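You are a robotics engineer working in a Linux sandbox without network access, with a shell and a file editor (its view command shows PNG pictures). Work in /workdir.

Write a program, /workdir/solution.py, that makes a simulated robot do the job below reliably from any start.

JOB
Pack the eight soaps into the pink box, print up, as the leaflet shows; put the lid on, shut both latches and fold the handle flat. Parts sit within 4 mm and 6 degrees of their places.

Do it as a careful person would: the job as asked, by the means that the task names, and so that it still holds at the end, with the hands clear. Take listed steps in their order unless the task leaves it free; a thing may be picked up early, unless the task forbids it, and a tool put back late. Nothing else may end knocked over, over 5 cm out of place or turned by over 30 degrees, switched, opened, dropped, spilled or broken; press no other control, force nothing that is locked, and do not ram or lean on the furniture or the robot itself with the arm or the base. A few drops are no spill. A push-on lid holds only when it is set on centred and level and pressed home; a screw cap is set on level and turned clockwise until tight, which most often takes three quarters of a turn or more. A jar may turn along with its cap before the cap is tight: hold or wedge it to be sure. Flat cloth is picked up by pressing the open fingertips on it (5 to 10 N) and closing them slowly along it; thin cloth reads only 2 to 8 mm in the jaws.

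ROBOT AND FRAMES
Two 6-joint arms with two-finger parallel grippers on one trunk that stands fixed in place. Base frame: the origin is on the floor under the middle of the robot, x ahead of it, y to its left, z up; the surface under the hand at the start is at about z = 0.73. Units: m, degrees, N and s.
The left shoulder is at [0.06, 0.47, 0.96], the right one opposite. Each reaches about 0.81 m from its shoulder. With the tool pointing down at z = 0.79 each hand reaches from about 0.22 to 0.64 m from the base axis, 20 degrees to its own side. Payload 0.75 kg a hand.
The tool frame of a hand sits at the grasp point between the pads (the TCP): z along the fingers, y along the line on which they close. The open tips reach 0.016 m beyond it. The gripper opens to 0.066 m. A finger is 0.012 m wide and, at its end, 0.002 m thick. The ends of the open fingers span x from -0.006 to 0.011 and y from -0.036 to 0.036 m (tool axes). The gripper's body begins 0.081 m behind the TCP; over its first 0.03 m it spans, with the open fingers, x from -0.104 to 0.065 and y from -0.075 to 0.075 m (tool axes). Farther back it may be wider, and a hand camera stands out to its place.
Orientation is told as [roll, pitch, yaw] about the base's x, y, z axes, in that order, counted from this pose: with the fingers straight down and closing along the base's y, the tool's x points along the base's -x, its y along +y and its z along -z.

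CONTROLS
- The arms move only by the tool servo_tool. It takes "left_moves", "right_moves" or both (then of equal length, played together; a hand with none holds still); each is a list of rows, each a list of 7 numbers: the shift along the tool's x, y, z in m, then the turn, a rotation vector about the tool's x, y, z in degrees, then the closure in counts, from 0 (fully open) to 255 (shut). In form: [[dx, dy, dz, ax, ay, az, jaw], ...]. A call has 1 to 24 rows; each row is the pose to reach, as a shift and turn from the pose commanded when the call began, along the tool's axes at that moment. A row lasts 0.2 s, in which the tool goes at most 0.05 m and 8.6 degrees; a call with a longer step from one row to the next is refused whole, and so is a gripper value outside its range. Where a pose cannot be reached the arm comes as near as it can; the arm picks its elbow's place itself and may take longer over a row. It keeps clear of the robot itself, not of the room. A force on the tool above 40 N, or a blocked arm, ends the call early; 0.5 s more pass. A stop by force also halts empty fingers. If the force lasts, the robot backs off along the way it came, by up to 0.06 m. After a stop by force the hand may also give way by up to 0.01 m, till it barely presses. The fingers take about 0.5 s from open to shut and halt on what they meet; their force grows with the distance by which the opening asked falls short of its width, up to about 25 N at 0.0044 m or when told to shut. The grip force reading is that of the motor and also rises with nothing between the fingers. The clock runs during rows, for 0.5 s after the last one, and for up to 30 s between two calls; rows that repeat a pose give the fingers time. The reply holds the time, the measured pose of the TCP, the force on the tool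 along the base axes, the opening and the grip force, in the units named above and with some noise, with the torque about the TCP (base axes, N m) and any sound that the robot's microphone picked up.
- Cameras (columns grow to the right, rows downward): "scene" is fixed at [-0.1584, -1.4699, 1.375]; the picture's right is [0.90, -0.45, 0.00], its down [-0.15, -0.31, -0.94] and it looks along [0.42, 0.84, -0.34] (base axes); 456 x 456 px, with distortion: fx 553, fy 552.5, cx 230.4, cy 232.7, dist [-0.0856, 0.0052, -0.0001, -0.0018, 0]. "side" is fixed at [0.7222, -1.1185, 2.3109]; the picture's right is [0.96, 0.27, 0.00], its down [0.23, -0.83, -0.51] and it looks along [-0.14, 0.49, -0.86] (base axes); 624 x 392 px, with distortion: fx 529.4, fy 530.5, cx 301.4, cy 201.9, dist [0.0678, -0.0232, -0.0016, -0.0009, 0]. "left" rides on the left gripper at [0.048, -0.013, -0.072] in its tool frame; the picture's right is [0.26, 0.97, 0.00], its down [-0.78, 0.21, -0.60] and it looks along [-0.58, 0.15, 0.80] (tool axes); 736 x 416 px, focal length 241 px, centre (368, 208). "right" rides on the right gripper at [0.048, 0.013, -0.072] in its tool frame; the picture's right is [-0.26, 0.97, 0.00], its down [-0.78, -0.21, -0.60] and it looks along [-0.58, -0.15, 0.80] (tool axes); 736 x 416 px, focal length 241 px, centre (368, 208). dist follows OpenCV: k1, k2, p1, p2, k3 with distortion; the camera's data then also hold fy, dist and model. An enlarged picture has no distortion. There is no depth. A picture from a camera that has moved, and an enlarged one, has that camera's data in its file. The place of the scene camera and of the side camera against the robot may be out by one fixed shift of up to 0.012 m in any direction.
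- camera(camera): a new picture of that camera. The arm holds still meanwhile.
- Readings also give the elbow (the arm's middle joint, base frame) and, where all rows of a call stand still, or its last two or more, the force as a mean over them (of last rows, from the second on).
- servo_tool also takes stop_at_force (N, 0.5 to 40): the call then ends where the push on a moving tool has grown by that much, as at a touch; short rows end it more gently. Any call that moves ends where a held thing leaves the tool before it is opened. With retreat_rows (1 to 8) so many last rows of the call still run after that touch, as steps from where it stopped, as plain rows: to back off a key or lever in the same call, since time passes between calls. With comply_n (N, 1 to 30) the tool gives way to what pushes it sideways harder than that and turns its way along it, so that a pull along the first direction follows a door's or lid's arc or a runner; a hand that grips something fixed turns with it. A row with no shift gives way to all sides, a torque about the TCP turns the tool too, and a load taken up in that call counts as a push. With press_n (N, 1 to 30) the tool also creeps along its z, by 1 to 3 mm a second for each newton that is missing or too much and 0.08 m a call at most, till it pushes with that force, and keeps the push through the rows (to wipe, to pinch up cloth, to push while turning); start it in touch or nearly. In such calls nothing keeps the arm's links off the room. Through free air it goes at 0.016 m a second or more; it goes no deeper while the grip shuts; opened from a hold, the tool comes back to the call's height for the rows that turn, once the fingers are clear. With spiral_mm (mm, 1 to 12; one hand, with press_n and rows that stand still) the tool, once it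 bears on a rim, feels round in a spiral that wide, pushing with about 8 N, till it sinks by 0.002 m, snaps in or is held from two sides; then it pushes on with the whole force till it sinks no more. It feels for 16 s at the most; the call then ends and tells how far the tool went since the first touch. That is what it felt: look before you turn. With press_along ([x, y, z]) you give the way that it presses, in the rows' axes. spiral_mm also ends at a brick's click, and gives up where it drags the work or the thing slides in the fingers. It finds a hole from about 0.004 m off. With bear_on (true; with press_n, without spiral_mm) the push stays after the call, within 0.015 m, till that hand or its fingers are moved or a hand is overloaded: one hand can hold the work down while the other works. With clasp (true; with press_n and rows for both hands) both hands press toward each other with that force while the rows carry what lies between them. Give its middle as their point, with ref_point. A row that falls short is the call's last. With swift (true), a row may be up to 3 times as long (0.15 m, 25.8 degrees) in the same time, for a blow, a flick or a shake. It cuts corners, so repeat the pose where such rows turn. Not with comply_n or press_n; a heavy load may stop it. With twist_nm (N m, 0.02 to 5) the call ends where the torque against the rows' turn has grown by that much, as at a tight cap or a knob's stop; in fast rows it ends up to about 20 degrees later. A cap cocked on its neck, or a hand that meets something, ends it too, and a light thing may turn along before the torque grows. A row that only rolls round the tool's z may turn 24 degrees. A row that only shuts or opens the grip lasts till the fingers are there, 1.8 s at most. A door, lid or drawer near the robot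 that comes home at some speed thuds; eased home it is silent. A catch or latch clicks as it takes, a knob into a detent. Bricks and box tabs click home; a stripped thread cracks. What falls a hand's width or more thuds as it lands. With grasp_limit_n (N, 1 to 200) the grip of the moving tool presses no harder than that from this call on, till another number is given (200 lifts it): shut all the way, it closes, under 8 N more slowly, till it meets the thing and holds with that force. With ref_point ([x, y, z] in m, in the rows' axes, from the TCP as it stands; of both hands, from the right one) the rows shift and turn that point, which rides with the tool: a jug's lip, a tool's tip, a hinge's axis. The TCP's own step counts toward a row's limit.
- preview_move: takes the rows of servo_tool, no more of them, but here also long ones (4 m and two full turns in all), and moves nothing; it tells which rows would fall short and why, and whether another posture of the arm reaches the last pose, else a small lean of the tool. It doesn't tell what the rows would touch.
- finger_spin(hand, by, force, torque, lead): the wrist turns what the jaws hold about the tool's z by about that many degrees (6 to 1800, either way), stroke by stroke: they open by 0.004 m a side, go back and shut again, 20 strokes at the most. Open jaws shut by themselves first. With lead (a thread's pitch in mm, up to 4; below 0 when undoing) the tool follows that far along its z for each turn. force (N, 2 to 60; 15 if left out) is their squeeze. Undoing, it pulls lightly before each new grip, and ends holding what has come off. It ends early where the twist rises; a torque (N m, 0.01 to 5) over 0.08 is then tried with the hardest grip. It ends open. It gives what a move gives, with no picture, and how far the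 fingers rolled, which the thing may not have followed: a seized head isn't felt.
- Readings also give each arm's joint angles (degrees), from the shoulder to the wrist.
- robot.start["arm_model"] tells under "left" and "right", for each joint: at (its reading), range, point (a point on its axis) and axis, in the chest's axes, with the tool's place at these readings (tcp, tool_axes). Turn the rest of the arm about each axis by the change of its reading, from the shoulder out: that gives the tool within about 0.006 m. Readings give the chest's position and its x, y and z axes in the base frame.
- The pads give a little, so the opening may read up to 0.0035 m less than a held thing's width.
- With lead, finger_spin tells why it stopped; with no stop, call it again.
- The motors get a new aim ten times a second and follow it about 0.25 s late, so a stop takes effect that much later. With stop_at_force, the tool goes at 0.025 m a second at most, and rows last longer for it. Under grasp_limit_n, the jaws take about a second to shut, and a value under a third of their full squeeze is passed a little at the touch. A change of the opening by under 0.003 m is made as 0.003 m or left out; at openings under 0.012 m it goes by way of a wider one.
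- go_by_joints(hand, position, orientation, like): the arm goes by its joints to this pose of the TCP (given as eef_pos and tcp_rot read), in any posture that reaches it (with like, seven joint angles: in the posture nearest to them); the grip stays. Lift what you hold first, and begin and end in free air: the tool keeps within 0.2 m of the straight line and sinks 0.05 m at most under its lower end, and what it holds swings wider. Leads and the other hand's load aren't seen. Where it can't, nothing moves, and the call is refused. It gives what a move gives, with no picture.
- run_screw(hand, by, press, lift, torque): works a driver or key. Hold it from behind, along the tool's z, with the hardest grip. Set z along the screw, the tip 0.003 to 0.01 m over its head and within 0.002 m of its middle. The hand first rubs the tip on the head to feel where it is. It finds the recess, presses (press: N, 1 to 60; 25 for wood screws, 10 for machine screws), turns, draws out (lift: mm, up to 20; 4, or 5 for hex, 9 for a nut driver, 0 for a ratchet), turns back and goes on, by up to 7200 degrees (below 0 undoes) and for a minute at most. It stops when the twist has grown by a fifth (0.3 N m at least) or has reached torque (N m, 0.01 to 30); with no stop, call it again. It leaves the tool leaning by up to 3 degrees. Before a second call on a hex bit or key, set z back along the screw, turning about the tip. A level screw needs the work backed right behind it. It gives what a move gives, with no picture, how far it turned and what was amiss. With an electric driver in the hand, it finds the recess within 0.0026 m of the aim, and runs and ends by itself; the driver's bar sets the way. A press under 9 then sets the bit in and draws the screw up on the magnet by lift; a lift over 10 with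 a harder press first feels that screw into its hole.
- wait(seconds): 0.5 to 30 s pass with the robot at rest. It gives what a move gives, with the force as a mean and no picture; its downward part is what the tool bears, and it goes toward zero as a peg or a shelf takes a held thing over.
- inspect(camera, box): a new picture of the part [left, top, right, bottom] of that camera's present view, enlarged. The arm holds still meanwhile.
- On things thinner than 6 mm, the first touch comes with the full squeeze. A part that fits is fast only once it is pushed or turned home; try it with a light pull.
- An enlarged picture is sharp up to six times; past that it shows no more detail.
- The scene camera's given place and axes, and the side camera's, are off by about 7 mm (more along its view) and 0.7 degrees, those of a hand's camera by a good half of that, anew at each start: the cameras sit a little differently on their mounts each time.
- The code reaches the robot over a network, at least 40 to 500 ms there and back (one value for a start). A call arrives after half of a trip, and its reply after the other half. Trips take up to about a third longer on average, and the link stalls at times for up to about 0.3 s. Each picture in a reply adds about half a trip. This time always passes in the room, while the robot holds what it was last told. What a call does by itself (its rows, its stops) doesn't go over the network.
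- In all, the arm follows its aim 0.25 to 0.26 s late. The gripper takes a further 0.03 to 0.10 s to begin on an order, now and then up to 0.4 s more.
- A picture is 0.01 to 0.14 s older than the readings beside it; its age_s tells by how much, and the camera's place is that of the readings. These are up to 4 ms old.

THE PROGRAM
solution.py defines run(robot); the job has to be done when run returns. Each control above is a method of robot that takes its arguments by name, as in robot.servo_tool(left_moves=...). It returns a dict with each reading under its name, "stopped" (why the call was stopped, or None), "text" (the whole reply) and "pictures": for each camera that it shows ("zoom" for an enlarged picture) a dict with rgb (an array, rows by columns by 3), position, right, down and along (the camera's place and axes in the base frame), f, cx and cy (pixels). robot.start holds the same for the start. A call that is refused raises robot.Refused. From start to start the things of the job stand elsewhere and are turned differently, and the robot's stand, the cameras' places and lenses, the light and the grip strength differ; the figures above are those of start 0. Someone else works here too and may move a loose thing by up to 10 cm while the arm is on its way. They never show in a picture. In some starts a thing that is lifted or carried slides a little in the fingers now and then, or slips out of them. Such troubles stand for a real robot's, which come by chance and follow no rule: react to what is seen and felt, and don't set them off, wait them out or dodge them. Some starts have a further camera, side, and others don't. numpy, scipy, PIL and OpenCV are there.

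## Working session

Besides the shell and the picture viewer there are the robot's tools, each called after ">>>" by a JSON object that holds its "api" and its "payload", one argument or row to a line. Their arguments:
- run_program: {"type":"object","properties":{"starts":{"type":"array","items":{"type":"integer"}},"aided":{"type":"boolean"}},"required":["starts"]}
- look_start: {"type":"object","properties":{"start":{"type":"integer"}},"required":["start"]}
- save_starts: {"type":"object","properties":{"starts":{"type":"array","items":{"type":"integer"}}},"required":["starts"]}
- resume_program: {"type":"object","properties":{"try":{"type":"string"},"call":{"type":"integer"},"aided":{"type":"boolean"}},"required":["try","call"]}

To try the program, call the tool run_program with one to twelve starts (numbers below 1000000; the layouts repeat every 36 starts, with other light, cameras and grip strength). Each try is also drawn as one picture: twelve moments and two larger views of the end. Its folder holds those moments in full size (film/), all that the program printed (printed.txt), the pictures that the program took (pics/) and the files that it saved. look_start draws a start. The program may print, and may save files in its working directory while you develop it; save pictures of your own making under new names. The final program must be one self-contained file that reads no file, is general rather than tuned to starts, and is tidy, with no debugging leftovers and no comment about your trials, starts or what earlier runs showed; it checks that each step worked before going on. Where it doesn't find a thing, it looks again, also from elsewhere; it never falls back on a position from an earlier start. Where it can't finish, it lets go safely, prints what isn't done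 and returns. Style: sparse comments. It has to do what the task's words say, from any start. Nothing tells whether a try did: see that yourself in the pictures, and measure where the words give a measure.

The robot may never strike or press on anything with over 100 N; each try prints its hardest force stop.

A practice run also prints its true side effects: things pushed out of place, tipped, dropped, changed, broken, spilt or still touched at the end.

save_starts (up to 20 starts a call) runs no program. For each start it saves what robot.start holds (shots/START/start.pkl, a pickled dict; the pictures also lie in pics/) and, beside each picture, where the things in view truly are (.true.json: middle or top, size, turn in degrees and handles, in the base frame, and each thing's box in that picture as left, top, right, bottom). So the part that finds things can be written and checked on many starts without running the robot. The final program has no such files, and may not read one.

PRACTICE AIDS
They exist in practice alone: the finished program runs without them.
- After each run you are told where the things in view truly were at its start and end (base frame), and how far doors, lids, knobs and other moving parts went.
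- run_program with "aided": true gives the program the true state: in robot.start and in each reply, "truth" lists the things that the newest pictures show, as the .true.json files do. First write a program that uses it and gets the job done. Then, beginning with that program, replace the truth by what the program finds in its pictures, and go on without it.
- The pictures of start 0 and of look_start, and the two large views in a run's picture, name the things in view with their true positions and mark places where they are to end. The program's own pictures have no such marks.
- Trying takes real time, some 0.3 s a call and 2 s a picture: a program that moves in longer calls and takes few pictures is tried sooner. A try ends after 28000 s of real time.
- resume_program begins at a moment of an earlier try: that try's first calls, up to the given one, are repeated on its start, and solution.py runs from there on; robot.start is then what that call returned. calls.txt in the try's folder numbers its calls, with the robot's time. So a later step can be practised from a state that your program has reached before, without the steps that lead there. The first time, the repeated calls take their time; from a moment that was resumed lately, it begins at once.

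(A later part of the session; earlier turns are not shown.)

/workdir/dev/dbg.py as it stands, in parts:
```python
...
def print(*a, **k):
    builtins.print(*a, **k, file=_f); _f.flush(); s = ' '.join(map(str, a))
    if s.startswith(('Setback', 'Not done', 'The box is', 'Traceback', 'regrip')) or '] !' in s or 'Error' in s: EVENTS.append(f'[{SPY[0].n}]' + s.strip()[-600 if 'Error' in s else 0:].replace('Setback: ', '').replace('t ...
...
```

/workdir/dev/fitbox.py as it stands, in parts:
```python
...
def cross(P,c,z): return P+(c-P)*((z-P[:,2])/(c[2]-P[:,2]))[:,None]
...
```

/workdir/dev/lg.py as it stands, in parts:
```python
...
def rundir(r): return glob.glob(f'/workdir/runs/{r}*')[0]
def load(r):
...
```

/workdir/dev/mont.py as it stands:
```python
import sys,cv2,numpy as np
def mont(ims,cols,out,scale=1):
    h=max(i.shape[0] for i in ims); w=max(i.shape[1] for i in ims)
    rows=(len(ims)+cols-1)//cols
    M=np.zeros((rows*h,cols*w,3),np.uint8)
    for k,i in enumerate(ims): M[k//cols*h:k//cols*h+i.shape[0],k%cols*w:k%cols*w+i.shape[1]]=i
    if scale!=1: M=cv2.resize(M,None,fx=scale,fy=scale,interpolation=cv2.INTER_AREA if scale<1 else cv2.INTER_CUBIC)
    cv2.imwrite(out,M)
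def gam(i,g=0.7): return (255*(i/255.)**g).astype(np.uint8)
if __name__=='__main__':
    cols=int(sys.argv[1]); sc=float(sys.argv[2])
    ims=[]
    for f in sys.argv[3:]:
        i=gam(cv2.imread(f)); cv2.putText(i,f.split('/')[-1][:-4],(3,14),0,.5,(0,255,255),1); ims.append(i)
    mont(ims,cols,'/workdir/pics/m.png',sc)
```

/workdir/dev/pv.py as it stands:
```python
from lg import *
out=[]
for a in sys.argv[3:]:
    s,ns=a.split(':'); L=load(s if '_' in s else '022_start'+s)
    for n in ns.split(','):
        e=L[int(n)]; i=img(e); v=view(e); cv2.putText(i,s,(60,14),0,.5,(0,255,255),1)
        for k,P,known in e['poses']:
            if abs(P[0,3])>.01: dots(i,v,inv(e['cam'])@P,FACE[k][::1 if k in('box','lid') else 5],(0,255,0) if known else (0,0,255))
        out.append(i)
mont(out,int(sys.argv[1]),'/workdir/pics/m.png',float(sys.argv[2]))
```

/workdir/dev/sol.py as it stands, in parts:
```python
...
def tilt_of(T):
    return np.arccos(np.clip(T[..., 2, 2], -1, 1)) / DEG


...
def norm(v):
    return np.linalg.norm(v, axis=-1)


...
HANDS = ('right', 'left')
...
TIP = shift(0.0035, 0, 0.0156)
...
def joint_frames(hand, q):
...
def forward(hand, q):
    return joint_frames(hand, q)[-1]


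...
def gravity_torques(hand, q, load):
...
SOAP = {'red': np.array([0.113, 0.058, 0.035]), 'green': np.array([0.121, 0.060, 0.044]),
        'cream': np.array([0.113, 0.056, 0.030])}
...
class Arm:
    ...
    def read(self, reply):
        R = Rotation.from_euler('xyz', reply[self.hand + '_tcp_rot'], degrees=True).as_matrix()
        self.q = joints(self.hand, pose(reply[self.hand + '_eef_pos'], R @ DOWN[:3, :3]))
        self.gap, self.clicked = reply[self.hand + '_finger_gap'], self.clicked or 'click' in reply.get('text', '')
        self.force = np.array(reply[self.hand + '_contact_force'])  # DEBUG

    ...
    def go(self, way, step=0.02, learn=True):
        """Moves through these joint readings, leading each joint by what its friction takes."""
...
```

View /workdir/pics/m.png

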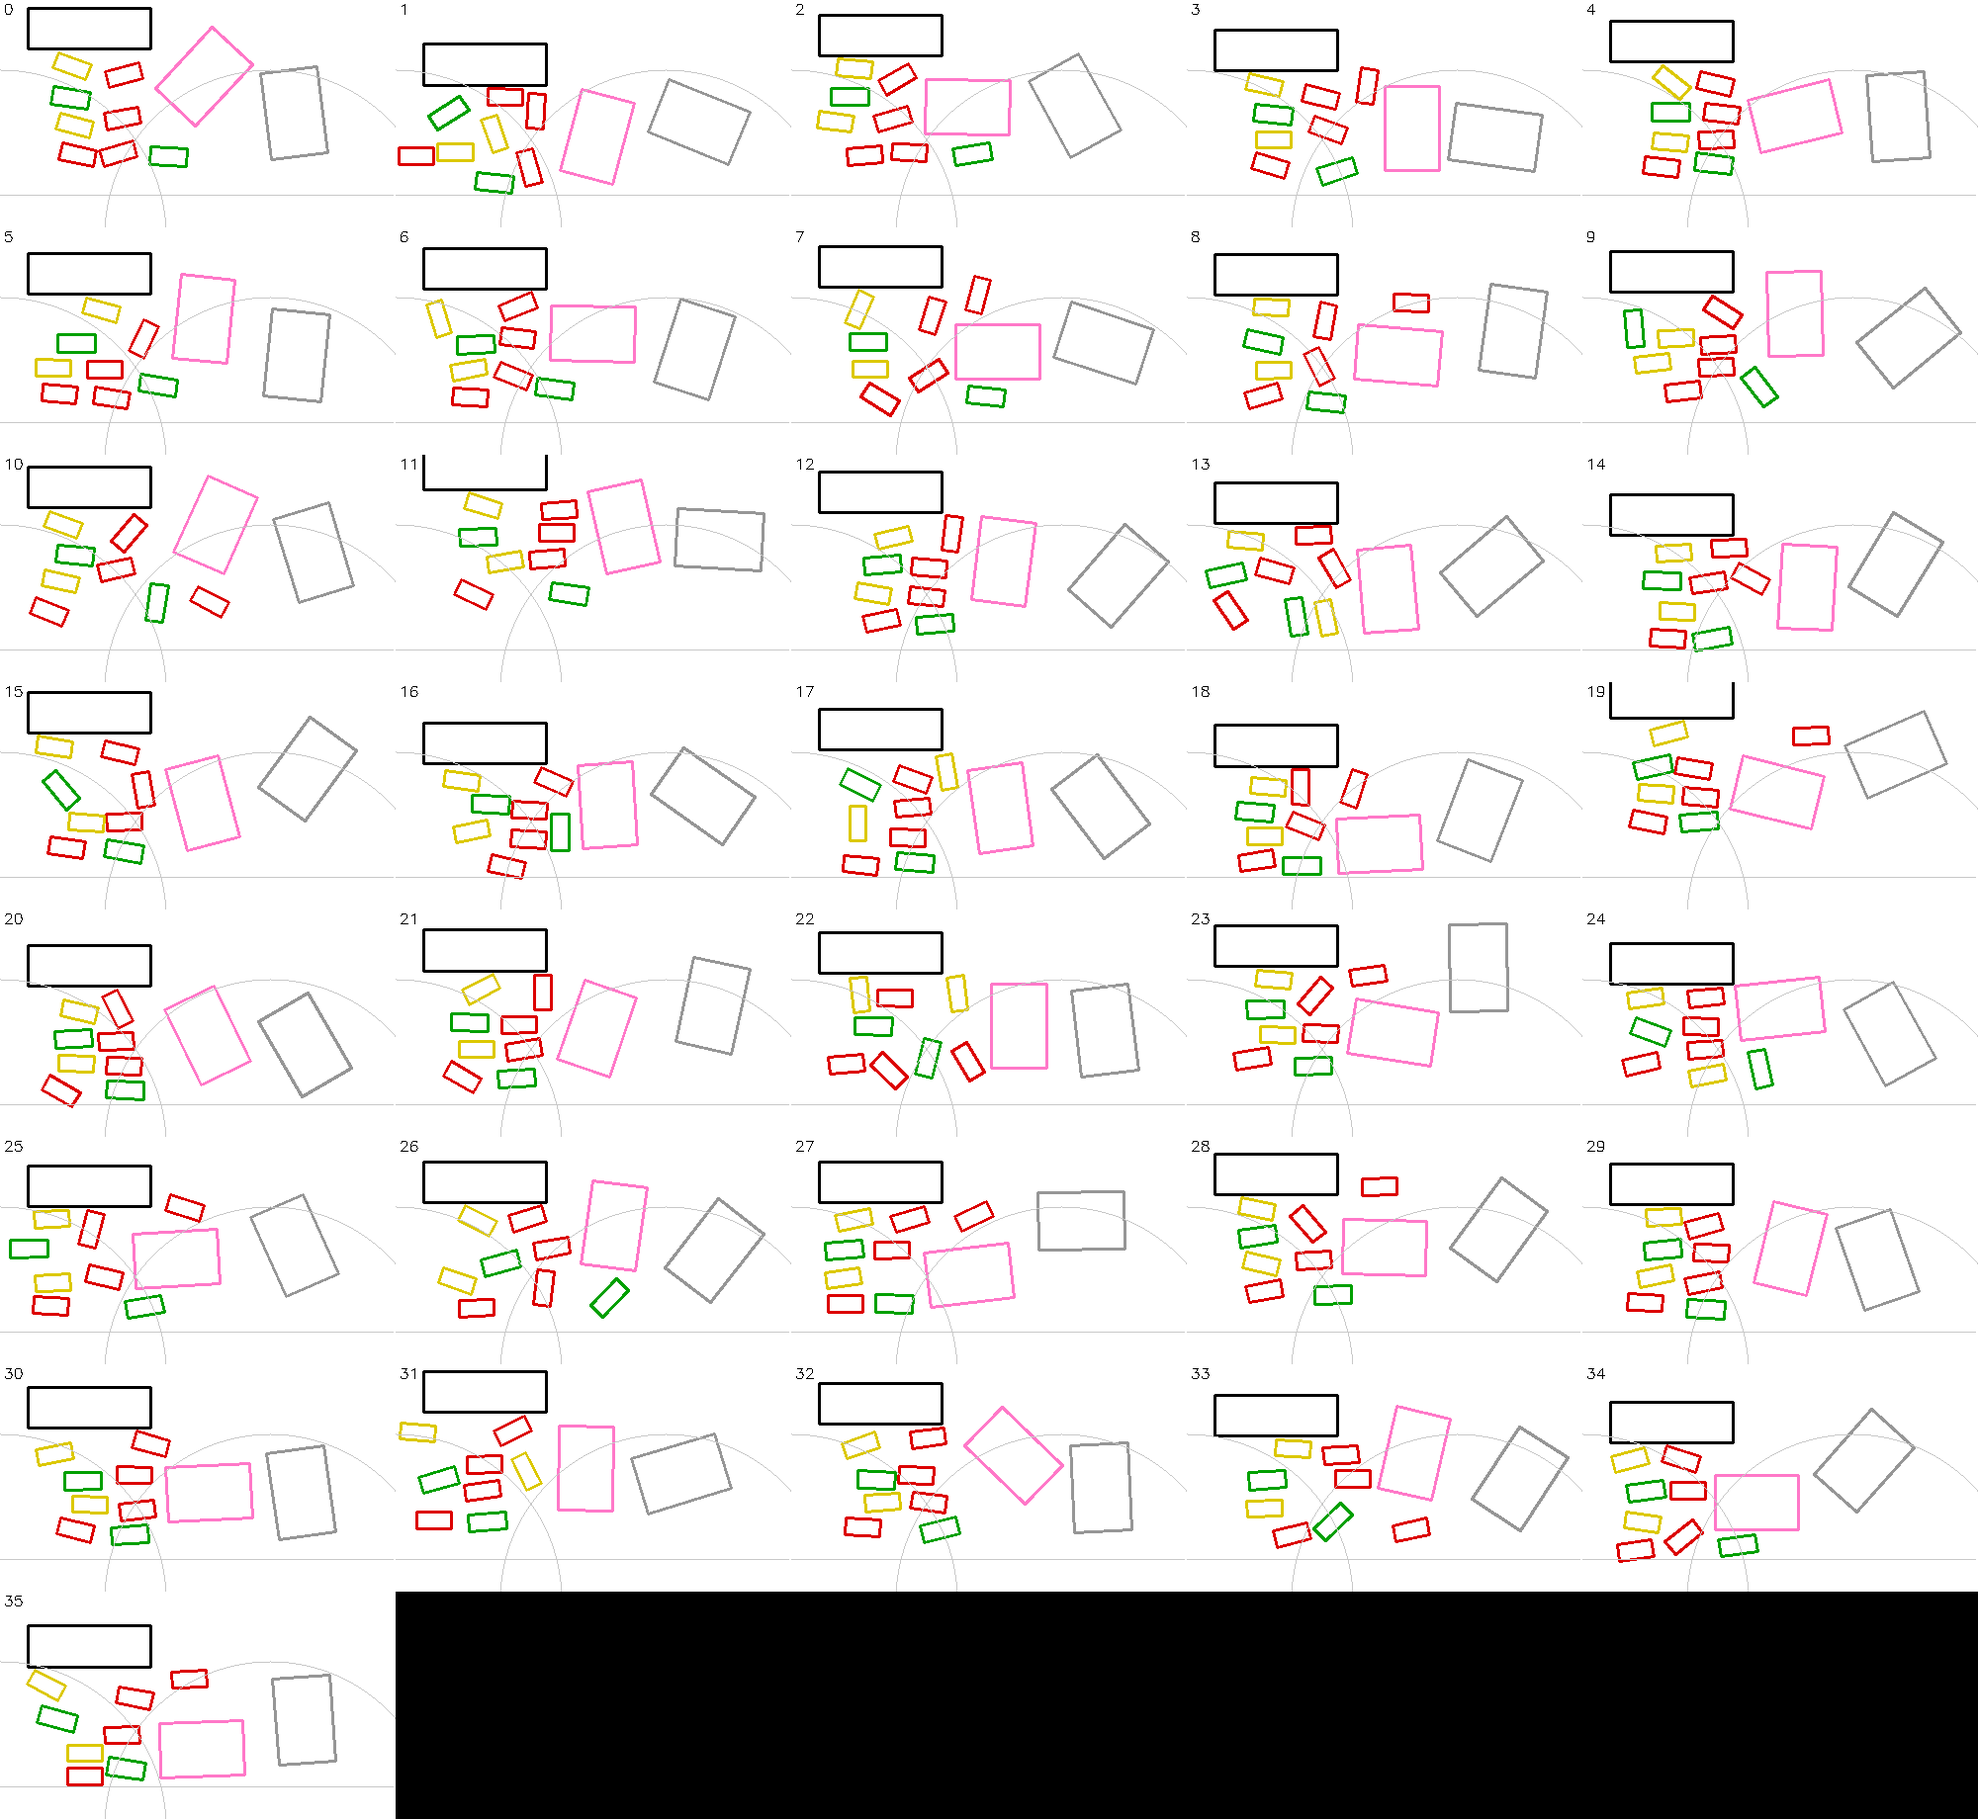

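```bash
cd /workdir/dev && cat > t32.py <<'E'
from lg import *
def jac(hand,q):
    F=joint_frames(hand,q); p=F[-1][:3,3]; J=[]
    for f,ax,s in zip(F,(2,1,1,0,1,0),(1,-1,1,1,1,1)):
        a=f[:3,ax]*s; J.append(np.r_[np.cross(a,p-f[:3,3]),a])
    return np.array(J).T
if __name__=='__main__':
  allF=[]
  for d in sorted(glob.glob('/workdir/runs/022*')):
    G=pickle.load(open(d+'/go.pkl','rb'))
    for hand in HANDS:
        g=[x for x in G if x['hand']==hand]
        if len(g)<20: continue
        E=np.array([x['command']-x['q'] for x in g]); F=np.array([x['force'] for x in g]); Q=np.array([x['q'] for x in g])
        tau=np.array([jac(hand,x['q'])[:3].T@-x['force'] for x in g])
        # shoulder azimuth, rise, elbow: regress
        ks=[]
        gt=np.array([gravity_torques(hand,x['q'],0) for x in g])
        for j in range(3):
            A=np.c_[E[:,j],np.ones(len(E))]
            if j: A=np.c_[A,gt[:,j-1]]
            c=np.linalg.lstsq(A,tau[:,j],rcond=None)[0]; ks.append((c[0].round(2),(tau[:,j]-A@c).std().round(2)))
        print(d[-3:],hand[0],len(g),'K',*ks,'E1',np.percentile(E,2,0).round(1),'E99',np.percentile(E,98,0).round(1),'F',np.percentile(norm(F),[50,95,99,100]).round())
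E
python t32.py | sed 's/np.float64//g'
```

```text
101 r 315 K ((0.7), (0.4)) ((0.93), (1.35)) ((1.88), (1.09)) E1 [-0.6 -1.2 -0.8 -1.8 -0.9 -0.4] E99 [0.6 2.7 1.2 0.3 0.7 1.5] F [ 3.  8. 19. 33.]
101 l 124 K ((0.02), (0.45)) ((0.94), (0.84)) ((0.77), (0.92)) E1 [-0.7 -1.  -0.6 -0.4 -0.9 -0.9] E99 [0.2 2.7 0.7 0.9 0.7 0.6] F [ 4.  8. 10. 12.]
102 r 251 K ((0.24), (0.34)) ((0.66), (1.13)) ((1.0), (1.02)) E1 [-0.6 -1.  -1.  -1.8 -1.  -0.4] E99 [0.8 2.6 1.7 0.6 0.8 1.4] F [ 3.  7. 14. 18.]
102 l 111 K ((0.14), (0.46)) ((0.93), (1.23)) ((0.87), (1.04)) E1 [-1.1 -0.7 -0.7 -0.4 -0.9 -1.2] E99 [0.2 2.8 0.9 0.9 0.7 0.8] F [ 4.  7. 13. 19.]
103 r 294 K ((0.56), (0.55)) ((0.55), (0.87)) ((1.15), (0.92)) E1 [-0.4 -1.  -0.9 -1.3 -1.  -0.4] E99 [0.8 2.6 1.3 0.4 0.6 1.1] F [ 3.  8. 10. 14.]
103 l 119 K ((0.45), (0.31)) ((0.9), (1.39)) ((1.47), (1.01)) E1 [-0.5 -1.1 -1.  -0.9 -0.9 -0.7] E99 [0.4 2.5 1.4 0.7 0.7 1. ] F [ 4.  9. 12. 18.]
104 r 119 K ((0.04), (0.3)) ((0.66), (1.24)) ((0.98), (1.09)) E1 [-0.3 -1.9 -0.9 -1.6 -1.3 -0.4] E99 [1.1 2.6 1.4 0.5 0.7 1.4] F [ 3.  8. 12. 13.]
104 l 69 K ((0.02), (0.26)) ((0.66), (1.21)) ((0.8), (1.29)) E1 [-1.  -1.7 -1.1 -0.5 -1.1 -1.5] E99 [0.4 2.3 1.2 1.  0.8 0.6] F [ 4.  9.  9. 11.]
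105 r 132 K ((0.04), (0.34)) ((0.46), (0.79)) ((0.47), (0.9)) E1 [-0.5 -1.3 -1.7 -1.7 -1.  -2.2] E99 [0.5 2.  1.9 1.9 1.1 1.5] F [ 3.  8.  9. 10.]
106 r 111 K ((0.32), (0.3)) ((-0.2), (0.45)) ((1.47), (1.1)) E1 [-0.1 -1.  -1.1 -1.3 -0.7 -0.3] E99 [1.4 2.7 1.  0.1 0.7 1.5] F [6. 8. 8. 8.]
106 l 73 K ((0.2), (0.25)) ((-0.35), (0.28)) ((1.02), (1.26)) E1 [-0.6 -0.9 -1.1 -0.2 -1.  -0.6] E99 [0.2 1.7 1.4 0.7 0.6 0.3] F [5. 8. 9. 9.]
107 r 122 K ((0.14), (0.28)) ((0.27), (0.68)) ((0.82), (1.03)) E1 [-0.4 -0.7 -0.7 -1.  -1.  -0.7] E99 [0.7 3.  1.4 0.8 0.5 1. ] F [4. 7. 8. 9.]
107 l 99 K ((0.01), (0.21)) ((0.1), (0.54)) ((1.1), (0.82)) E1 [-1.1 -6.8 -1.3 -1.3 -3.4 -1.3] E99 [0.8 1.4 1.6 1.1 0.9 0.6] F [2. 8. 8. 8.]
108 r 217 K ((0.18), (0.33)) ((0.67), (1.0)) ((1.16), (0.89)) E1 [-0.5 -0.8 -0.6 -1.3 -0.8 -0.5] E99 [0.5 2.6 1.3 0.7 0.4 0.9] F [ 3.  7. 12. 14.]
108 l 115 K ((0.3), (0.49)) ((1.13), (1.61)) ((2.03), (1.06)) E1 [-0.9 -1.3 -0.7 -0.5 -1.  -1.1] E99 [0.3 2.4 1.  1.1 0.7 0.6] F [ 4.  9. 17. 21.]
109 r 264 K ((0.24), (0.39)) ((0.66), (1.02)) ((1.41), (0.94)) E1 [-0.4 -0.8 -0.7 -1.6 -1.  -0.3] E99 [0.8 2.5 1.1 0.5 0.4 1.5] F [ 3.  8. 15. 15.]
109 l 84 K ((-0.03), (0.36)) ((0.79), (0.73)) ((1.16), (0.86)) E1 [-0.5 -0.9 -0.7 -0.5 -0.7 -1.1] E99 [0.3 2.4 0.8 1.4 0.7 0.5] F [ 4.  8. 10. 12.]
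110 r 333 K ((0.42), (0.44)) ((1.07), (1.62)) ((0.58), (1.21)) E1 [-0.6 -1.7 -1.9 -2.1 -0.8 -0.9] E99 [1.2 2.5 1.3 0.7 1.1 1.5] F [ 4. 10. 22. 32.]
110 l 98 K ((0.01), (0.26)) ((0.7), (1.95)) ((1.35), (1.37)) E1 [-1.1 -1.5 -2.7 -0.4 -0.4 -1. ] E99 [0.3 2.7 0.7 0.9 1.3 0.7] F [ 4.  9. 13. 21.]
111 r 95 K ((0.09), (0.34)) ((0.01), (0.82)) ((1.63), (0.99)) E1 [-0.3 -0.8 -1.1 -1.2 -1.  -0.2] E99 [0.9 2.6 1.3 0.1 0.7 1.1] F [5. 8. 9. 9.]
111 l 39 K ((0.2), (0.22)) ((-0.3), (0.31)) ((0.89), (1.06)) E1 [-1.1 -1.2 -1.5 -0.2 -0.7 -1.2] E99 [0.1 1.4 0.7 1.  0.8 0.3] F [5. 8. 9. 9.]
112 r 204 K ((0.21), (0.36)) ((0.64), (0.91)) ((0.77), (0.96)) E1 [-0.4 -1.  -0.8 -1.2 -0.9 -0.5] E99 [0.6 2.8 1.1 0.7 0.5 1.1] F [ 3.  7.  9. 13.]
112 l 71 K ((0.55), (0.45)) ((1.35), (1.67)) ((1.57), (1.11)) E1 [-0.9 -2.3 -0.7 -0.5 -0.9 -1.1] E99 [0.4 2.4 1.4 1.1 0.8 0.7] F [ 4. 10. 20. 21.]
```

```bash
cd /workdir/dev && cat > t33.py <<'E'
from t32 import *
rows=[]
for d in sorted(glob.glob('/workdir/runs/02[12]*')):
    G=pickle.load(open(d+'/go.pkl','rb'))
    for x in G:
        if x['load']==0 or 1:
            tau=jac(x['hand'],x['q'])[:3].T@-x['force']
            rows.append((d[-3:],x['n'],x['hand'],x['load'],x['force'],x['command']-x['q'],tau,x['q'],x['q']-x['q0']))
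for r in rows:
    if norm(r[4])>15: print(r[0],r[1],r[2][0],r[3],r[4],'E',r[5][:5].round(1),'tau',r[6][:5].round(1),'dq',np.sign(r[8][:3]))
E
python t33.py | head -70
```

```text
t21 337 r 0.202 [-0.1 -1.7 15.5] E [ 0.6 -1.5  0.2 -1.1 -0.1] tau [ 0.6 -6.2  3.1  0.4 -0.3] dq [ 1. -1. -1.]
t21 371 l 0.0 [-1.9  1.1 18.4] E [-0.1 -2.4  0.9 -0.2 -0.7] tau [  0.7 -11.    5.6   0.2   0.6] dq [ 1. -1.  1.]
101 539 r 0.2 [-1.  -5.9 18.1] E [ 0.6 -1.4  0.3  0.1 -0.2] tau [ 1.9 -7.4  4.   0.8 -0.6] dq [ 1. -1.  1.]
101 540 r 0.2 [ -5.8 -10.3   9.6] E [ 0.6 -1.3 -0.2  0.2 -0.5] tau [ 2.6 -3.6 -0.4  1.1 -1.9] dq [-1. -1. -1.]
101 631 r 0.0 [ 2.1  1.8 19.9] E [-0.2 -1.6  1.2 -0.2 -0. ] tau [-0.2 -8.4  6.6  0.2  0.7] dq [-1. -1.  1.]
101 632 r 0.0 [ 2.2  2.3 29.9] E [-0.2 -2.5  1.6 -0.5  0.1] tau [ -0.4 -12.5   9.6   0.2   0.9] dq [-1.  1.  1.]
101 633 r 0.0 [-5.8  1.4 32.2] E [-0.4 -3.7  1.4 -1.1 -0. ] tau [ -1.7 -13.1   7.9  -0.5  -0.8] dq [ 1. -1.  1.]
101 652 r 0.0 [-2.6 -0.5 17.1] E [ 0.2 -1.1  0.6  0.  -0.4] tau [-0.3 -6.6  3.8 -0.  -0.5] dq [ 1. -1.  1.]
102 211 r 0.0 [-5.8 -3.8 16.8] E [-0.4 -2.1  1.7 -0.1 -0.8] tau [ -0.4 -10.1   4.6   0.7   0.1] dq [-1. -1.  1.]
102 212 r 0.0 [-3.7 -9.3 12.7] E [ 0.7 -1.3  1.8  0.7 -0.6] tau [ 2.6 -6.8  2.4  1.1 -1.1] dq [ 1. -1. -1.]
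102 219 l 0.0 [-5.3  4.2 17.4] E [ 0.2 -2.   0.7  0.9  0.3] tau [  0.4 -10.2   4.5   0.2   0.7] dq [ 1. -1.  1.]
102 543 r 0.0 [-1.7 -2.2 16.8] E [ 0.3 -1.2  0.4 -0.4  0.1] tau [ 0.4 -6.7  3.7  0.3 -0.6] dq [ 1. -1.  1.]
103 381 l 0.0 [-3.4  3.9 16.9] E [ 0.2 -2.2  1.2 -0.2 -0.9] tau [-0.2 -9.7  4.3  0.1  0. ] dq [ 1. -1.  1.]
108 209 l 0.0 [-6.2  3.7 16.1] E [ 0.5 -2.   1.6  0.4 -1.1] tau [ 0.6 -9.9  4.7  0.2  0.5] dq [ 1. -1. -1.]
108 340 l 0.0 [-8.9  3.6 18.9] E [ 0.3 -2.5  0.6  1.  -0.6] tau [  0.1 -10.2   3.8   0.2  -0.7] dq [ 1. -1.  1.]
109 438 r 0.2 [-1.2  1.4 15.2] E [-0.2 -0.7  1.1 -0.6 -0.8] tau [-0.8 -6.4  4.2 -0.5 -0. ] dq [-1.  1.  1.]
109 440 r 0.2 [-1.4  5.  14.3] E [-0.3 -0.8  1.1 -1.6 -0.8] tau [-2.1 -6.   4.4 -1.1  0.3] dq [ 1. -1. -1.]
109 515 r 0.0 [-11.5  -6.2   7.6] E [-0.  -1.2 -0.5 -0.7 -0.6] tau [-0.2 -2.9 -1.7 -0.1 -2.6] dq [-1. -1. -1.]
110 88 r 0.202 [-10.   -0.3  21.5] E [-1.3 -3.4  0.2 -1.9  0.2] tau [ -3.2 -10.3   3.6  -1.   -0.5] dq [-1. -1. -1.]
110 89 r 0.202 [-11.9   0.3  30. ] E [-1.8 -4.7  0.5 -2.8  0.5] tau [ -4.  -14.7   5.7  -1.3  -0.3] dq [-1. -1. -1.]
110 318 r 0.0 [-6.1 -6.4 31.1] E [-0.7 -4.   0.6  1.2 -0.6] tau [ -0.1 -11.4   3.8   0.3  -0.3] dq [-1. -1.  1.]
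110 319 r 0.0 [-2.5 -9.4 18.9] E [ 0.7 -3.   0.2  1.1 -0.1] tau [ 1.6 -8.4  2.1  0.7 -1.2] dq [ 1. -1. -1.]
110 409 l 0.0 [-2.4  0.7 21. ] E [ 0.2 -2.2  0.7  0.8  0.4] tau [  0.1 -12.5   6.3  -0.1   0.8] dq [ 1. -1.  1.]
110 542 r 0.2 [-0.5  2.8 19.2] E [-0.6 -1.1 -0.4 -2.1 -0. ] tau [-0.9 -7.1  3.1 -0.4 -0.4] dq [-1. -1.  1.]
110 543 r 0.2 [-3.4  4.  20.9] E [-0.6 -1.3 -0.4 -2.1 -0.1] tau [-0.9 -7.2  2.1 -0.4 -1. ] dq [1. 1. 1.]
110 544 r 0.2 [-2.7  3.8 22.3] E [-0.6 -1.3 -0.5 -2.1  0.1] tau [-0.9 -7.8  2.7 -0.4 -0.9] dq [-1.  1.  1.]
110 545 r 0.2 [-1.8  3.6 20.9] E [-0.6 -1.3 -0.5 -2.1  0.1] tau [-1.  -7.5  2.8 -0.4 -0.7] dq [0. 0. 0.]
110 576 r 0.2 [ 4.8  2.  15. ] E [-0.3 -1.1  1.1 -0.2 -0.3] tau [ 0.4 -7.9  5.8 -0.1  1.1] dq [-1.  1.  1.]
112 151 l 0.0 [-8.7  5.8 17.1] E [ 0.5 -2.2  1.6  0.3 -0.9] tau [  1.1 -10.    4.2   0.2  -0. ] dq [ 1. -1.  1.]
112 278 l 0.0 [-7.8  3.  18.8] E [ 0.4 -2.5  0.7  1.1 -0.9] tau [ 0.9 -9.9  3.7  0.2 -0.6] dq [ 1. -1.  1.]
112 280 l 0.0 [ 0.2  7.  14.7] E [-0.8 -2.4  0.4 -0.5  0.1] tau [-2.4 -7.4  2.6 -0.8 -0.5] dq [-1.  1.  1.]
```

```bash
cd /workdir/dev && grep -n -A6 "^move.*drag" ../runs/022_start10[45]/log.txt | cut -c1-200 | head -90
```

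```text
../runs/022_start104/log.txt:61:move red drag right [ 0.605 -0.013] [0.405 0.007] -83.0
../runs/022_start104/log.txt-62-   [197] r sees r0.91  
../runs/022_start104/log.txt-63-   [203] r sees   
../runs/022_start104/log.txt-64-   [206] r sees  lost:r 
../runs/022_start104/log.txt-65-Setback: the red soap is not where it was
../runs/022_start104/log.txt-66-   [210] r sees b1.00 g0.88 c0.91 lost:r 
../runs/022_start104/log.txt-67-   [213] l sees g0.90 c0.93 c0.86 lost:r 
--
../runs/022_start104/log.txt:72:move red drag right [ 0.611 -0.009] [0.411 0.011] -82.0
../runs/022_start104/log.txt-73-   [225] r sees r0.92  
../runs/022_start104/log.txt-74-   [226] ! right hand out of reach, approached as far as the arm can: row 9 (row 9: joint 2 at its end (1 is at the shoulder); short by 0.005 m and 0.0 degrees)
../runs/022_start104/log.txt-75-   [230] r sees   
../runs/022_start104/log.txt-76-   [232] r sees  lost:r 
../runs/022_start104/log.txt-77-Setback: the red soap is not where it was
../runs/022_start104/log.txt-78-   [236] r sees b0.94 g0.89 c0.90 lost:r 
--
../runs/022_start104/log.txt:83:move red drag right [ 0.604 -0.011] [0.404 0.009] -85.0
../runs/022_start104/log.txt-84-   [248] r sees r0.91  
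../runs/022_start104/log.txt-85-   [253] r sees   
../runs/022_start104/log.txt-86-   [255] r sees  lost:r 
../runs/022_start104/log.txt-87-Setback: the red soap is not where it was
../runs/022_start104/log.txt-88-   [260] r sees b0.94 g0.89 c0.90 lost:r 
../runs/022_start104/log.txt-89-   [263] l sees g0.91 c0.93 c0.86 lost:r 
--
../runs/022_start104/log.txt:92:move red drag right [ 0.606 -0.009] [0.406 0.011] -85.0
../runs/022_start104/log.txt-93-   [272] r sees   
../runs/022_start104/log.txt-94-   [277] r sees   
../runs/022_start104/log.txt-95-   [280] r sees  lost:r 
../runs/022_start104/log.txt-96-Setback: the red soap is not where it was
../runs/022_start104/log.txt-97-   [285] r sees b0.93 g0.88 c0.92 lost:r 
../runs/022_start104/log.txt-98-   [288] l sees g0.91 c0.93 c0.87 lost:r 
--
../runs/022_start104/log.txt:101:move red drag left [ 0.612 -0.004] [ 0.412 -0.049] -85.0
../runs/022_start104/log.txt-102-   [295] l sees   
../runs/022_start104/log.txt-103-   [300] l sees   
../runs/022_start104/log.txt-104-move red carry left [ 0.41  -0.046] [ 0.37 -0.04] -30.0
../runs/022_start104/log.txt-105-   [302] l sees   
../runs/022_start104/log.txt-106-   [304] l sees   
../runs/022_start104/log.txt-107-   [306] l sees   
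--
../runs/022_start104/log.txt:115:move red drag left [ 0.621 -0.009] [ 0.421 -0.054] -85.0
../runs/022_start104/log.txt-116-   [324] l sees   
../runs/022_start104/log.txt-117-   [325] ! left hand out of reach, approached as far as the arm can: row 6 (row 6: joint 2 at its end (1 is at the shoulder); short by 0.005 m and 0.0 degrees)
../runs/022_start104/log.txt-118-   [329] l sees   
../runs/022_start104/log.txt-119-move red carry left [ 0.417 -0.054] [ 0.37 -0.04] -30.0
../runs/022_start104/log.txt-120-   [331] l sees   
../runs/022_start104/log.txt-121-   [333] l sees   
--
../runs/022_start105/log.txt:69:move red drag right [ 0.294 -0.316] [ 0.274 -0.176] -77.0
../runs/022_start105/log.txt-70-   [205] r sees r0.95  
../runs/022_start105/log.txt-71-   [206] ! stopped in row 9 (right hand): the force on the tool passed its limit at 56 N (the readings are from after the stop); the commanded pose is now the measured 
../runs/022_start105/log.txt-72-Setback: the right arm was stopped
../runs/022_start105/log.txt:73:move red drag right [ 0.294 -0.316] [ 0.274 -0.176] -77.0
../runs/022_start105/log.txt-74-   [209] r sees r0.95  
../runs/022_start105/log.txt-75-   [211] r sees r0.95  
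../runs/022_start105/log.txt-76-   [212] ! stopped in row 9 (right hand): the force on the tool passed its limit at 47 N (the readings are from after the stop); the commanded pose is now the measured 
../runs/022_start105/log.txt-77-Setback: the right arm was stopped
../runs/022_start105/log.txt:78:move red drag right [ 0.304 -0.31 ] [ 0.284 -0.17 ] -77.0
../runs/022_start105/log.txt-79-   [215] r sees r0.95  
../runs/022_start105/log.txt-80-   [217] r sees r0.95  
../runs/022_start105/log.txt-81-   [218] ! stopped in row 10 (right hand): the force on the tool passed its limit at 46 N (the readings are from after the stop); the commanded pose is now the measured
../runs/022_start105/log.txt-82-Setback: the right arm was stopped
../runs/022_start105/log.txt:83:move red drag right [ 0.313 -0.304] [ 0.268 -0.164] -77.0
../runs/022_start105/log.txt-84-   [221] r sees r0.91  
../runs/022_start105/log.txt-85-   [223] r sees r0.92  
../runs/022_start105/log.txt-86-   [224] ! stopped in row 9 (right hand): the force on the tool passed its limit at 45 N (the readings are from after the stop); the commanded pose is now the measured 
../runs/022_start105/log.txt-87-Setback: the right arm was stopped
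../runs/022_start105/log.txt:88:move red drag right [ 0.328 -0.295] [ 0.283 -0.155] -77.0
../runs/022_start105/log.txt-89-   [227] r sees r0.92  
../runs/022_start105/log.txt-90-   [229] r sees r0.92  
../runs/022_start105/log.txt-91-   [230] ! stopped in row 10 (right hand): the force on the tool passed its limit at 44 N (the readings are from after the stop); the commanded pose is now the measured
../runs/022_start105/log.txt-92-Setback: the right arm was stopped
../runs/022_start105/log.txt:93:move red drag right [ 0.34  -0.289] [ 0.27  -0.149] -80.0
../runs/022_start105/log.txt-94-   [233] r sees   
../runs/022_start105/log.txt-95-   [235] r sees   
../runs/022_start105/log.txt-96-   [236] ! stopped in row 10 (right hand): the force on the tool passed its limit at 40 N (the readings are from after the stop); the commanded pose is now the measured
../runs/022_start105/log.txt-97-Setback: the right arm was stopped
../runs/022_start105/log.txt-98-Not done: packing the soaps, putting the lid on, shutting the latches, folding the handle
```

```bash
cd /workdir/dev && cat > t34.py <<'E'
from lg import *
d=pickle.load(open('/workdir/shots/0/start.pkl','rb'))
for j in d['arm_model']['right']['joints'] if 'joints' in d['arm_model']['right'] else []: print(j)
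G=pickle.load(open(rundir('022_start104')+'/go.pkl','rb'))
for x in G:
    if 195<=x['n']<=202 or 224<=x['n']<=229 or 294<=x['n']<=299: print(x['n'],x['hand'][0],'to',x['way'][-1].round(1),'E',(x['command']-x['q']).round(1),'F',x['force'],(forward(x['hand'],x['q'])@TIP)[:3,3].round(3))
E
python t34.py; python pv.py 2 0.9 104:197,203,225,230,295,300
```

```text
196 r to [ 47.2  16.7  34.1 -36.1  34.8  53.7] E [ 0.1 -0.   0.4 -0.9 -0.9  0.9] F [-2.8 -3.3  1.3] [0.595 0.009 0.804]
198 r to [ 47.1   9.9  31.5 -39.6  31.4  57.7] E [-0.1 -1.4  1.  -0.3 -0.4  1.1] F [-3.8 -4.4 11. ] [0.605 0.017 0.777]
200 r to [ 66.2  29.2  72.9 -69.2  31.4 105.9] E [ 0.2  2.1  0.7  0.2 -0.1  0.1] F [ 2.   3.4 -1.9] [0.39  0.03  0.744]
201 r to [ 66.3  37.5  74.1 -60.7  34.5  95.4] E [-0.1  1.7  0.   0.1  0.2 -0.1] F [ 1.   3.1 -2.7] [0.39  0.028 0.811]
224 r to [ 47.1  14.3  29.4 -34.7  36.6  51.5] E [-0.1  0.6  1.6 -0.9 -1.8  0.8] F [-5.2 -6.1  1.8] [0.605 0.015 0.808]
226 r to [ 47.    7.7  26.8 -37.6  33.2  55.1] E [-0.  -2.4  0.3 -1.4 -1.   1.4] F [-6.  -5.8  4.6] [0.612 0.015 0.781]
228 r to [ 65.9  28.4  71.2 -68.1  31.6 104.3] E [ 0.2  1.2  0.2 -0.6 -0.2  1. ] F [ 1.8  3.5 -3.8] [0.395 0.028 0.747]
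229 r to [ 65.9  36.6  72.4 -59.9  34.8  94. ] E [ 0.1  0.9 -0.5 -0.7 -0.3  0.9] F [ 0.5  2.1 -2.5] [0.395 0.026 0.814]
296 l to [-40.5  10.7  33.3   2.4  22.9  -1.3] E [ 0.2 -1.8  0.7  1.  -0.5 -0.6] F [-2.8  2.6 10.3] [ 0.622 -0.004  0.769]
298 l to [-60.3  29.   73.2  77.   13.5 -90. ] E [ 0.   1.9  0.5 -1.1  0.   1.2] F [ 2.1 -2.9 -3.3] [ 0.408 -0.044  0.738]
299 l to [-60.4  37.2  74.3  54.5  16.9 -66.7] E [ 0.1  1.8 -0.3  0.6 -0.2 -0.7] F [ 0.3 -0.6 -2.1] [ 0.41  -0.047  0.808]
```

View /workdir/pics/m.png

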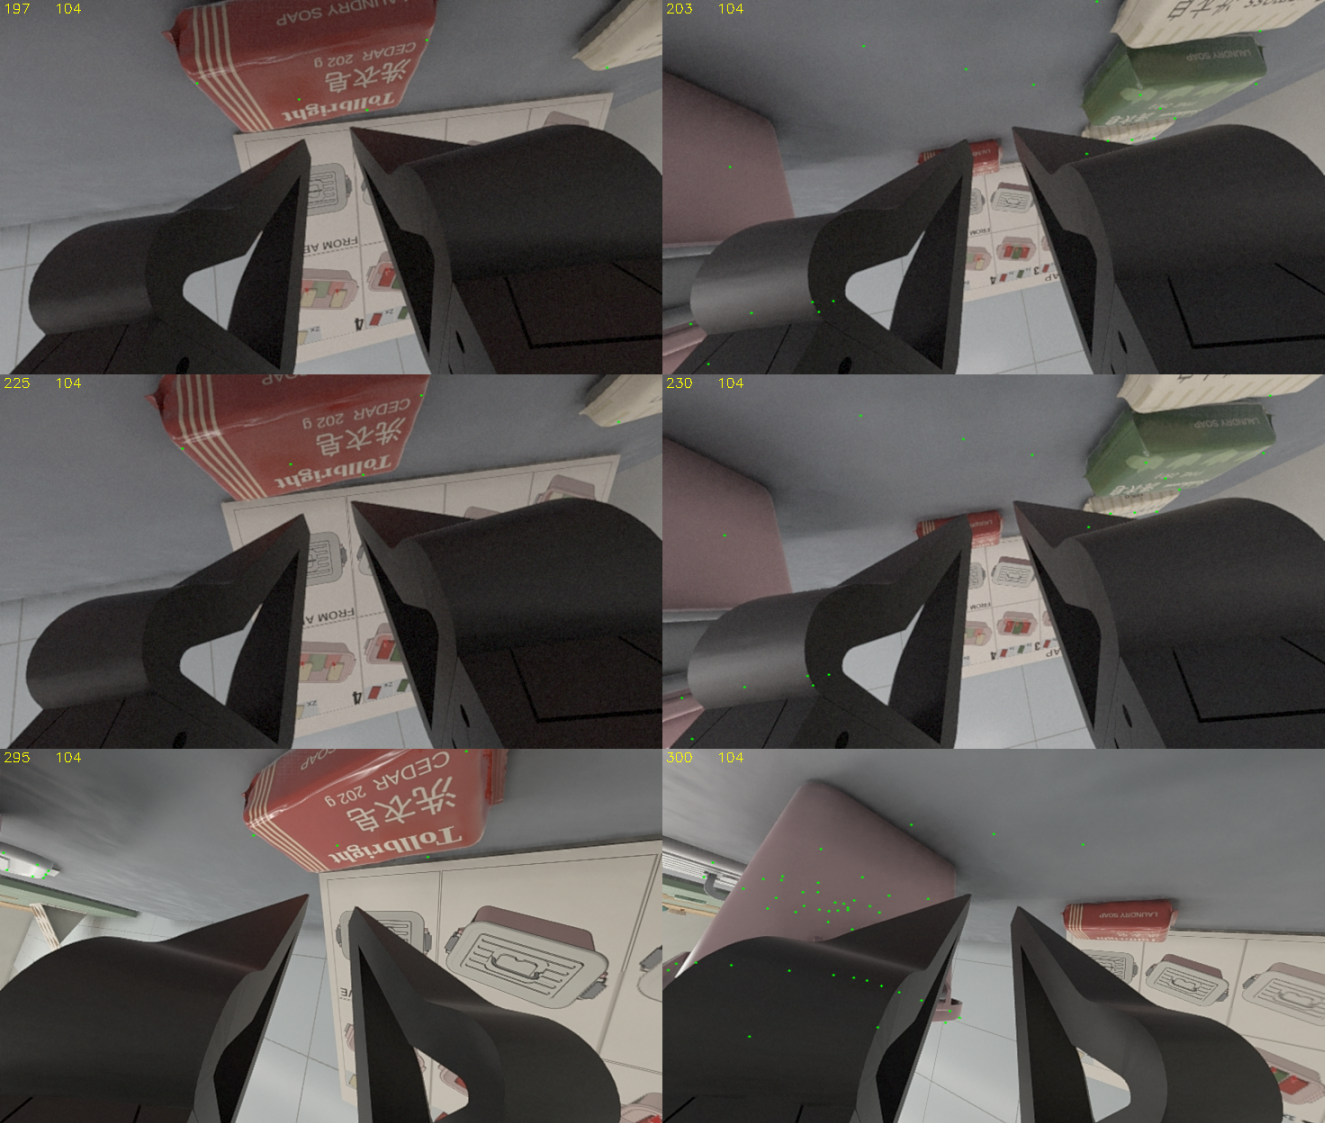

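```bash
cd /workdir/dev && cat > t35.py <<'E'
from lg import *
import re
for d in sorted(glob.glob('/workdir/runs/02[12]*')):
    r=os.path.basename(d); L=load(r); G=pickle.load(open(d+'/go.pkl','rb')); lines=open(d+'/log.txt').read().split('\n')
    for i,l in enumerate(lines):
        m=re.match(r'move (\w+) drag (\w+) \[(.*?)\] \[(.*?)\]',l)
        if not m or r[-3:] in('104','105'): continue
        n=int(re.match(r'\s*\[(\d+)',lines[i+1])[1]); a,b=(np.array(m[k].split(),float) for k in(3,4))
        g=[x for x in G if x['n']>n and x['step']==.01][:2]
        after=[e for k,e in L.items() if k>g[1]['n']]
        def near(e,p):
            s=[np.array(t['centre'][:2]) for t in e['truth'] if t['name']=='soap pack' and abs(t['size'][2]-SOAP[m[1]][2])<.002]
            return min(s,key=lambda c:norm(c-p)) if s else np.zeros(2)
        p0=near(L[n],a); p1=near(after[0],p0+.8*(b-a))
        T=forward(m[2],g[0]['q']); T1=forward(m[2],g[1]['q'])
        print(r[-3:],n,m[1],m[2][0],'tilt',round(180-tilt_of(T)),'plan',((b-a)*1000).round(),'got',((p1-p0)*1000).round(),'tip',((T1@TIP-T@TIP)[:3,3]*1000).round(),'F',g[0]['force'],g[1]['force'])
E
python t35.py; python - <<'E'
import pickle
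d=pickle.load(open('/workdir/shots/0/start.pkl','rb'))
print(d['arm_model']['right'])
E
```

```text
{'at': [49.47, 3.6, 0.0, 70.79, -0.03, 106.19, 49.37], 'range': [[-175.0, 175.0], [-104.0, 70.0], [0.0, 0.0], [2.0, 178.0], [-175.0, 175.0], [-105.0, 126.0], [-175.0, 175.0]], 'point': [[0.06, -0.47, -0.0481], [0.06, -0.47, 0.0], [0.06, -0.47, 0.0], [0.1109, -0.4105, 0.2957], [0.236, -0.2641, 0.3495], [0.2986, -0.1909, 0.3764], [0.2979, -0.1917, 0.2717]], 'axis': [[0.0, 0.0, 1.0], [-0.7601, 0.6498, 0.0], [0.0, 0.0, 0.0], [-0.7601, 0.6498, 0.0], [0.6258, 0.7321, 0.2691], [-0.76, 0.6499, -0.0005], [-0.0063, -0.0081, -0.9999]], 'slides': [False, False, False, False, False, False, False], 'tcp': [0.2974, -0.1925, 0.1767], 'tool_axes': [[-1.0, -0.0008, 0.0055], [-0.0009, 1.0, -0.0081], [-0.0055, -0.0081, -1.0]]}Traceback (most recent call last):
  File "/workdir/dev/t35.py", line 4, in <module>
    r=os.path.basename(d); L=load(r); G=pickle.load(open(d+'/go.pkl','rb')); lines=open(d+'/log.txt').read().split('\n')
                                                                                   ~~~~^^^^^^^^^^^^^^
FileNotFoundError: [Errno 2] No such file or directory: '/workdir/runs/021_start0/log.txt'
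```

```bash
cd /workdir/dev && sed -i 's#02\[12\]\*#022*#' t35.py && python t35.py
```

```text
102 210 red r tilt 32 plan [-70.  70.] got [-60.  69.] tip [-62.  67.   0.] F [-5.8 -3.8 16.8] [-3.7 -9.3 12.7]
102 218 red l tilt 33 plan [-200.  -45.] got [-191.  -42.] tip [-194.  -40.   -2.] F [-5.3  4.2 17.4] [ 5.5 -3.1 11.6]
103 380 cream l tilt 18 plan [-160.   20.] got [-149.   15.] tip [-151.   20.   -1.] F [-3.4  3.9 16.9] [ 6.  -3.3 10.7]
108 208 red l tilt 32 plan [-200.  -45.] got [-177.  -41.] tip [-193.  -41.   -1.] F [-6.2  3.7 16.1] [ 6.2 -3.3  7.5]
108 339 cream l tilt 17 plan [-95.   0.] got [-86.  -1.] tip [-89.   1.   0.] F [-8.9  3.6 18.9] [ 6.6 -1.5 10.8]
110 317 green r tilt 17 plan [  0. 140.] got [ 12. 140.] tip [  8. 136.  -0.] F [-6.1 -6.4 31.1] [-2.5 -9.4 18.9]
110 408 cream l tilt 18 plan [-70.  20.] got [-62.  20.] tip [-68.  20.   1.] F [-2.4  0.7 21. ] [ 7.7 -2.7  9.6]
112 150 red l tilt 31 plan [-200.  -45.] got [-189.  -44.] tip [-192.  -42.    2.] F [-8.7  5.8 17.1] [ 5.5 -3.1 10.6]
112 277 cream l tilt 16 plan [-200. -160.] got [-188. -157.] tip [-189. -158.    1.] F [-7.8  3.  18.8] [ 0.2  7.  14.7]
```

```bash
cd /workdir/dev && grep -n "body\|^move" ../runs/022_start107/log.txt | cut -c1-260 | head -24; grep -h "body" ../runs/022*/log.txt | sed 's/.*approached//' | cut -c1-150 | sort | uniq -c | sort -rn | head; cat > t36.py <<'E'
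from lg import *
G=pickle.load(open(rundir('022_start107')+'/go.pkl','rb'))
for x in G:
    if x['hand']=='left' and np.abs(x['command']-x['q']).max()>2.9:
        T=forward('left',x['q']); F=joint_frames('left',x['q'])
        print(x['n'],'q',x['q'].round(),'E',(x['command']-x['q']).round(1),'tcp',T[:3,3].round(3),'x',T[:3,0].round(2),'z',T[:3,2].round(2),'wrist',F[4][:3,3].round(3),'elbow',F[2][:3,3].round(3))
E
python t36.py | head; python - <<'E'
from PIL import Image
a=Image.open('/workdir/runs/022_start107/film.png'); print(a.size)
E
ls ../runs/022_start107/film
```

```text
15:move red carry right [ 0.576 -0.195] [ 0.621 -0.395] 92.0
19:move box slide right [ 0.334 -0.238] [ 0.42 -0.26] -82.0
90:move box slide right [ 0.334 -0.236] [ 0.42 -0.26] -82.0
123:move red carry left [0.238 0.174] [0.27 0.04] 0.0
125:   [301] ! left hand out of reach, approached as far as the arm can: row 1 (row 1: the arm would meet the robot's body; short by 0.005 m and 0.0 degrees)
126:   [302] ! left hand out of reach, approached as far as the arm can: row 1 (row 1: the arm would meet the robot's body; short by 0.014 m and 2.0 degrees)
127:   [303] ! left hand out of reach, approached as far as the arm can: row 1 (row 1: the arm would meet the robot's body; short by 0.008 m and 1.0 degrees)
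128:   [307] ! left hand out of reach, approached as far as the arm can: row 1 (row 1: the arm would meet the robot's body; short by 0.004 m and 1.0 degrees)
130:move red carry left [0.238 0.174] [0.27 0.04] 0.0
133:move red carry left [0.238 0.174] [0.27 0.04] 0.0
136:move red carry left [0.238 0.174] [0.27 0.04] 0.0
139:move red carry left [0.238 0.174] [0.27 0.04] 0.0
142:move red carry left [0.238 0.174] [0.27 0.04] 0.0
      1  as far as the arm can: row 1 (row 1: the arm would meet the robot's body; short by 0.014 m and 2.0 degrees)
      1  as far as the arm can: row 1 (row 1: the arm would meet the robot's body; short by 0.008 m and 1.0 degrees)
      1  as far as the arm can: row 1 (row 1: the arm would meet the robot's body; short by 0.005 m and 0.0 degrees)
      1  as far as the arm can: row 1 (row 1: the arm would meet the robot's body; short by 0.004 m and 1.0 degrees)
302 q [-60.  61. 109.   1.  43.  33.] E [ 0.5 -4.9  1.5 -1.1 -2.6 -0.3] tcp [0.234 0.174 0.803] x [0.06 1.   0.03] z [-0.    0.03 -1.  ] wrist [0.235 0.169 1.003] elbow [0.135 0.341 1.227]
303 q [-60.  61. 109.   1.  43.  33.] E [ 0.7 -6.2  1.5 -1.1 -3.  -0.7] tcp [0.234 0.175 0.803] x [0.06 1.   0.03] z [-0.    0.03 -1.  ] wrist [0.235 0.169 1.003] elbow [0.135 0.341 1.227]
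304 q [-60.  61. 109.   1.  43.  32.] E [ 0.9 -6.3  1.4 -1.4 -3.3 -0.4] tcp [0.234 0.175 0.802] x [0.05 1.   0.03] z [-0.    0.03 -1.  ] wrist [0.234 0.169 1.002] elbow [0.135 0.341 1.227]
305 q [-60.  61. 109.   1.  42.  34.] E [ 1.1 -6.2  1.4 -1.4 -3.1  0.2] tcp [0.236 0.173 0.801] x [0.06 1.   0.02] z [-0.    0.02 -1.  ] wrist [0.236 0.17  1.001] elbow [0.136 0.341 1.227]
306 q [-59.  61. 110.   0.  42.  33.] E [ 0.8 -6.3  1.3 -1.2 -2.8 -0.5] tcp [0.237 0.174 0.801] x [0.04 1.   0.01] z [-0.    0.01 -1.  ] wrist [0.238 0.172 1.001] elbow [0.137 0.341 1.227]
307 q [-60.  61. 110.   0.  42.  33.] E [-0.2 -6.2  1.2 -1.2 -2.8  0.3] tcp [0.235 0.174 0.8  ] x [0.05 1.   0.02] z [-0.    0.02 -1.  ] wrist [0.236 0.171 1.   ] elbow [0.136 0.34  1.226]
308 q [-59.  58. 111.  -0.  37.  33.] E [ 0.2 -6.8  1.2 -1.  -3.4  0. ] tcp [0.239 0.175 0.78 ] x [ 0.03  1.   -0.01] z [ 0.   -0.01 -1.  ] wrist [0.238 0.176 0.98 ] elbow [0.144 0.331 1.219]
309 q [-59.  68. 108.  -0.  47.  33.] E [ 0.2 -4.   1.  -1.  -2.6 -0. ] tcp [0.243 0.169 0.848] x [ 0.04  1.   -0.04] z [ 0.02 -0.04 -1.  ] wrist [0.238 0.177 1.048] elbow [0.12  0.371 1.243]
310 q [-60.  64. 109.   1.  45.  32.] E [ 0.3 -6.3  1.7 -1.2 -3.2  0.4] tcp [0.237 0.172 0.824] x [0.06 1.   0.  ] z [ 0.02  0.   -1.  ] wrist [0.233 0.172 1.024] elbow [0.126 0.356 1.236]
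312 q [-59.  61. 110.   0.  41.  33.] E [ 0.3 -6.4  1.6 -1.1 -3.4  0.3] tcp [0.238 0.177 0.802] x [0.03 1.   0.  ] z [-0.  0. -1.] wrist [0.238 0.177 1.002] elbow [0.136 0.345 1.229]
(1280, 1000)
00_0s.png
01_27s.png
02_57s.png
03_93s.png
04_124s.png
05_158s.png
06_210s.png
07_262s.png
08_328s.png
09_407s.png
10_535s.png
11_659s.pngException ignored on flushing sys.stdout:
BrokenPipeError: [Errno 32] Broken pipe
```

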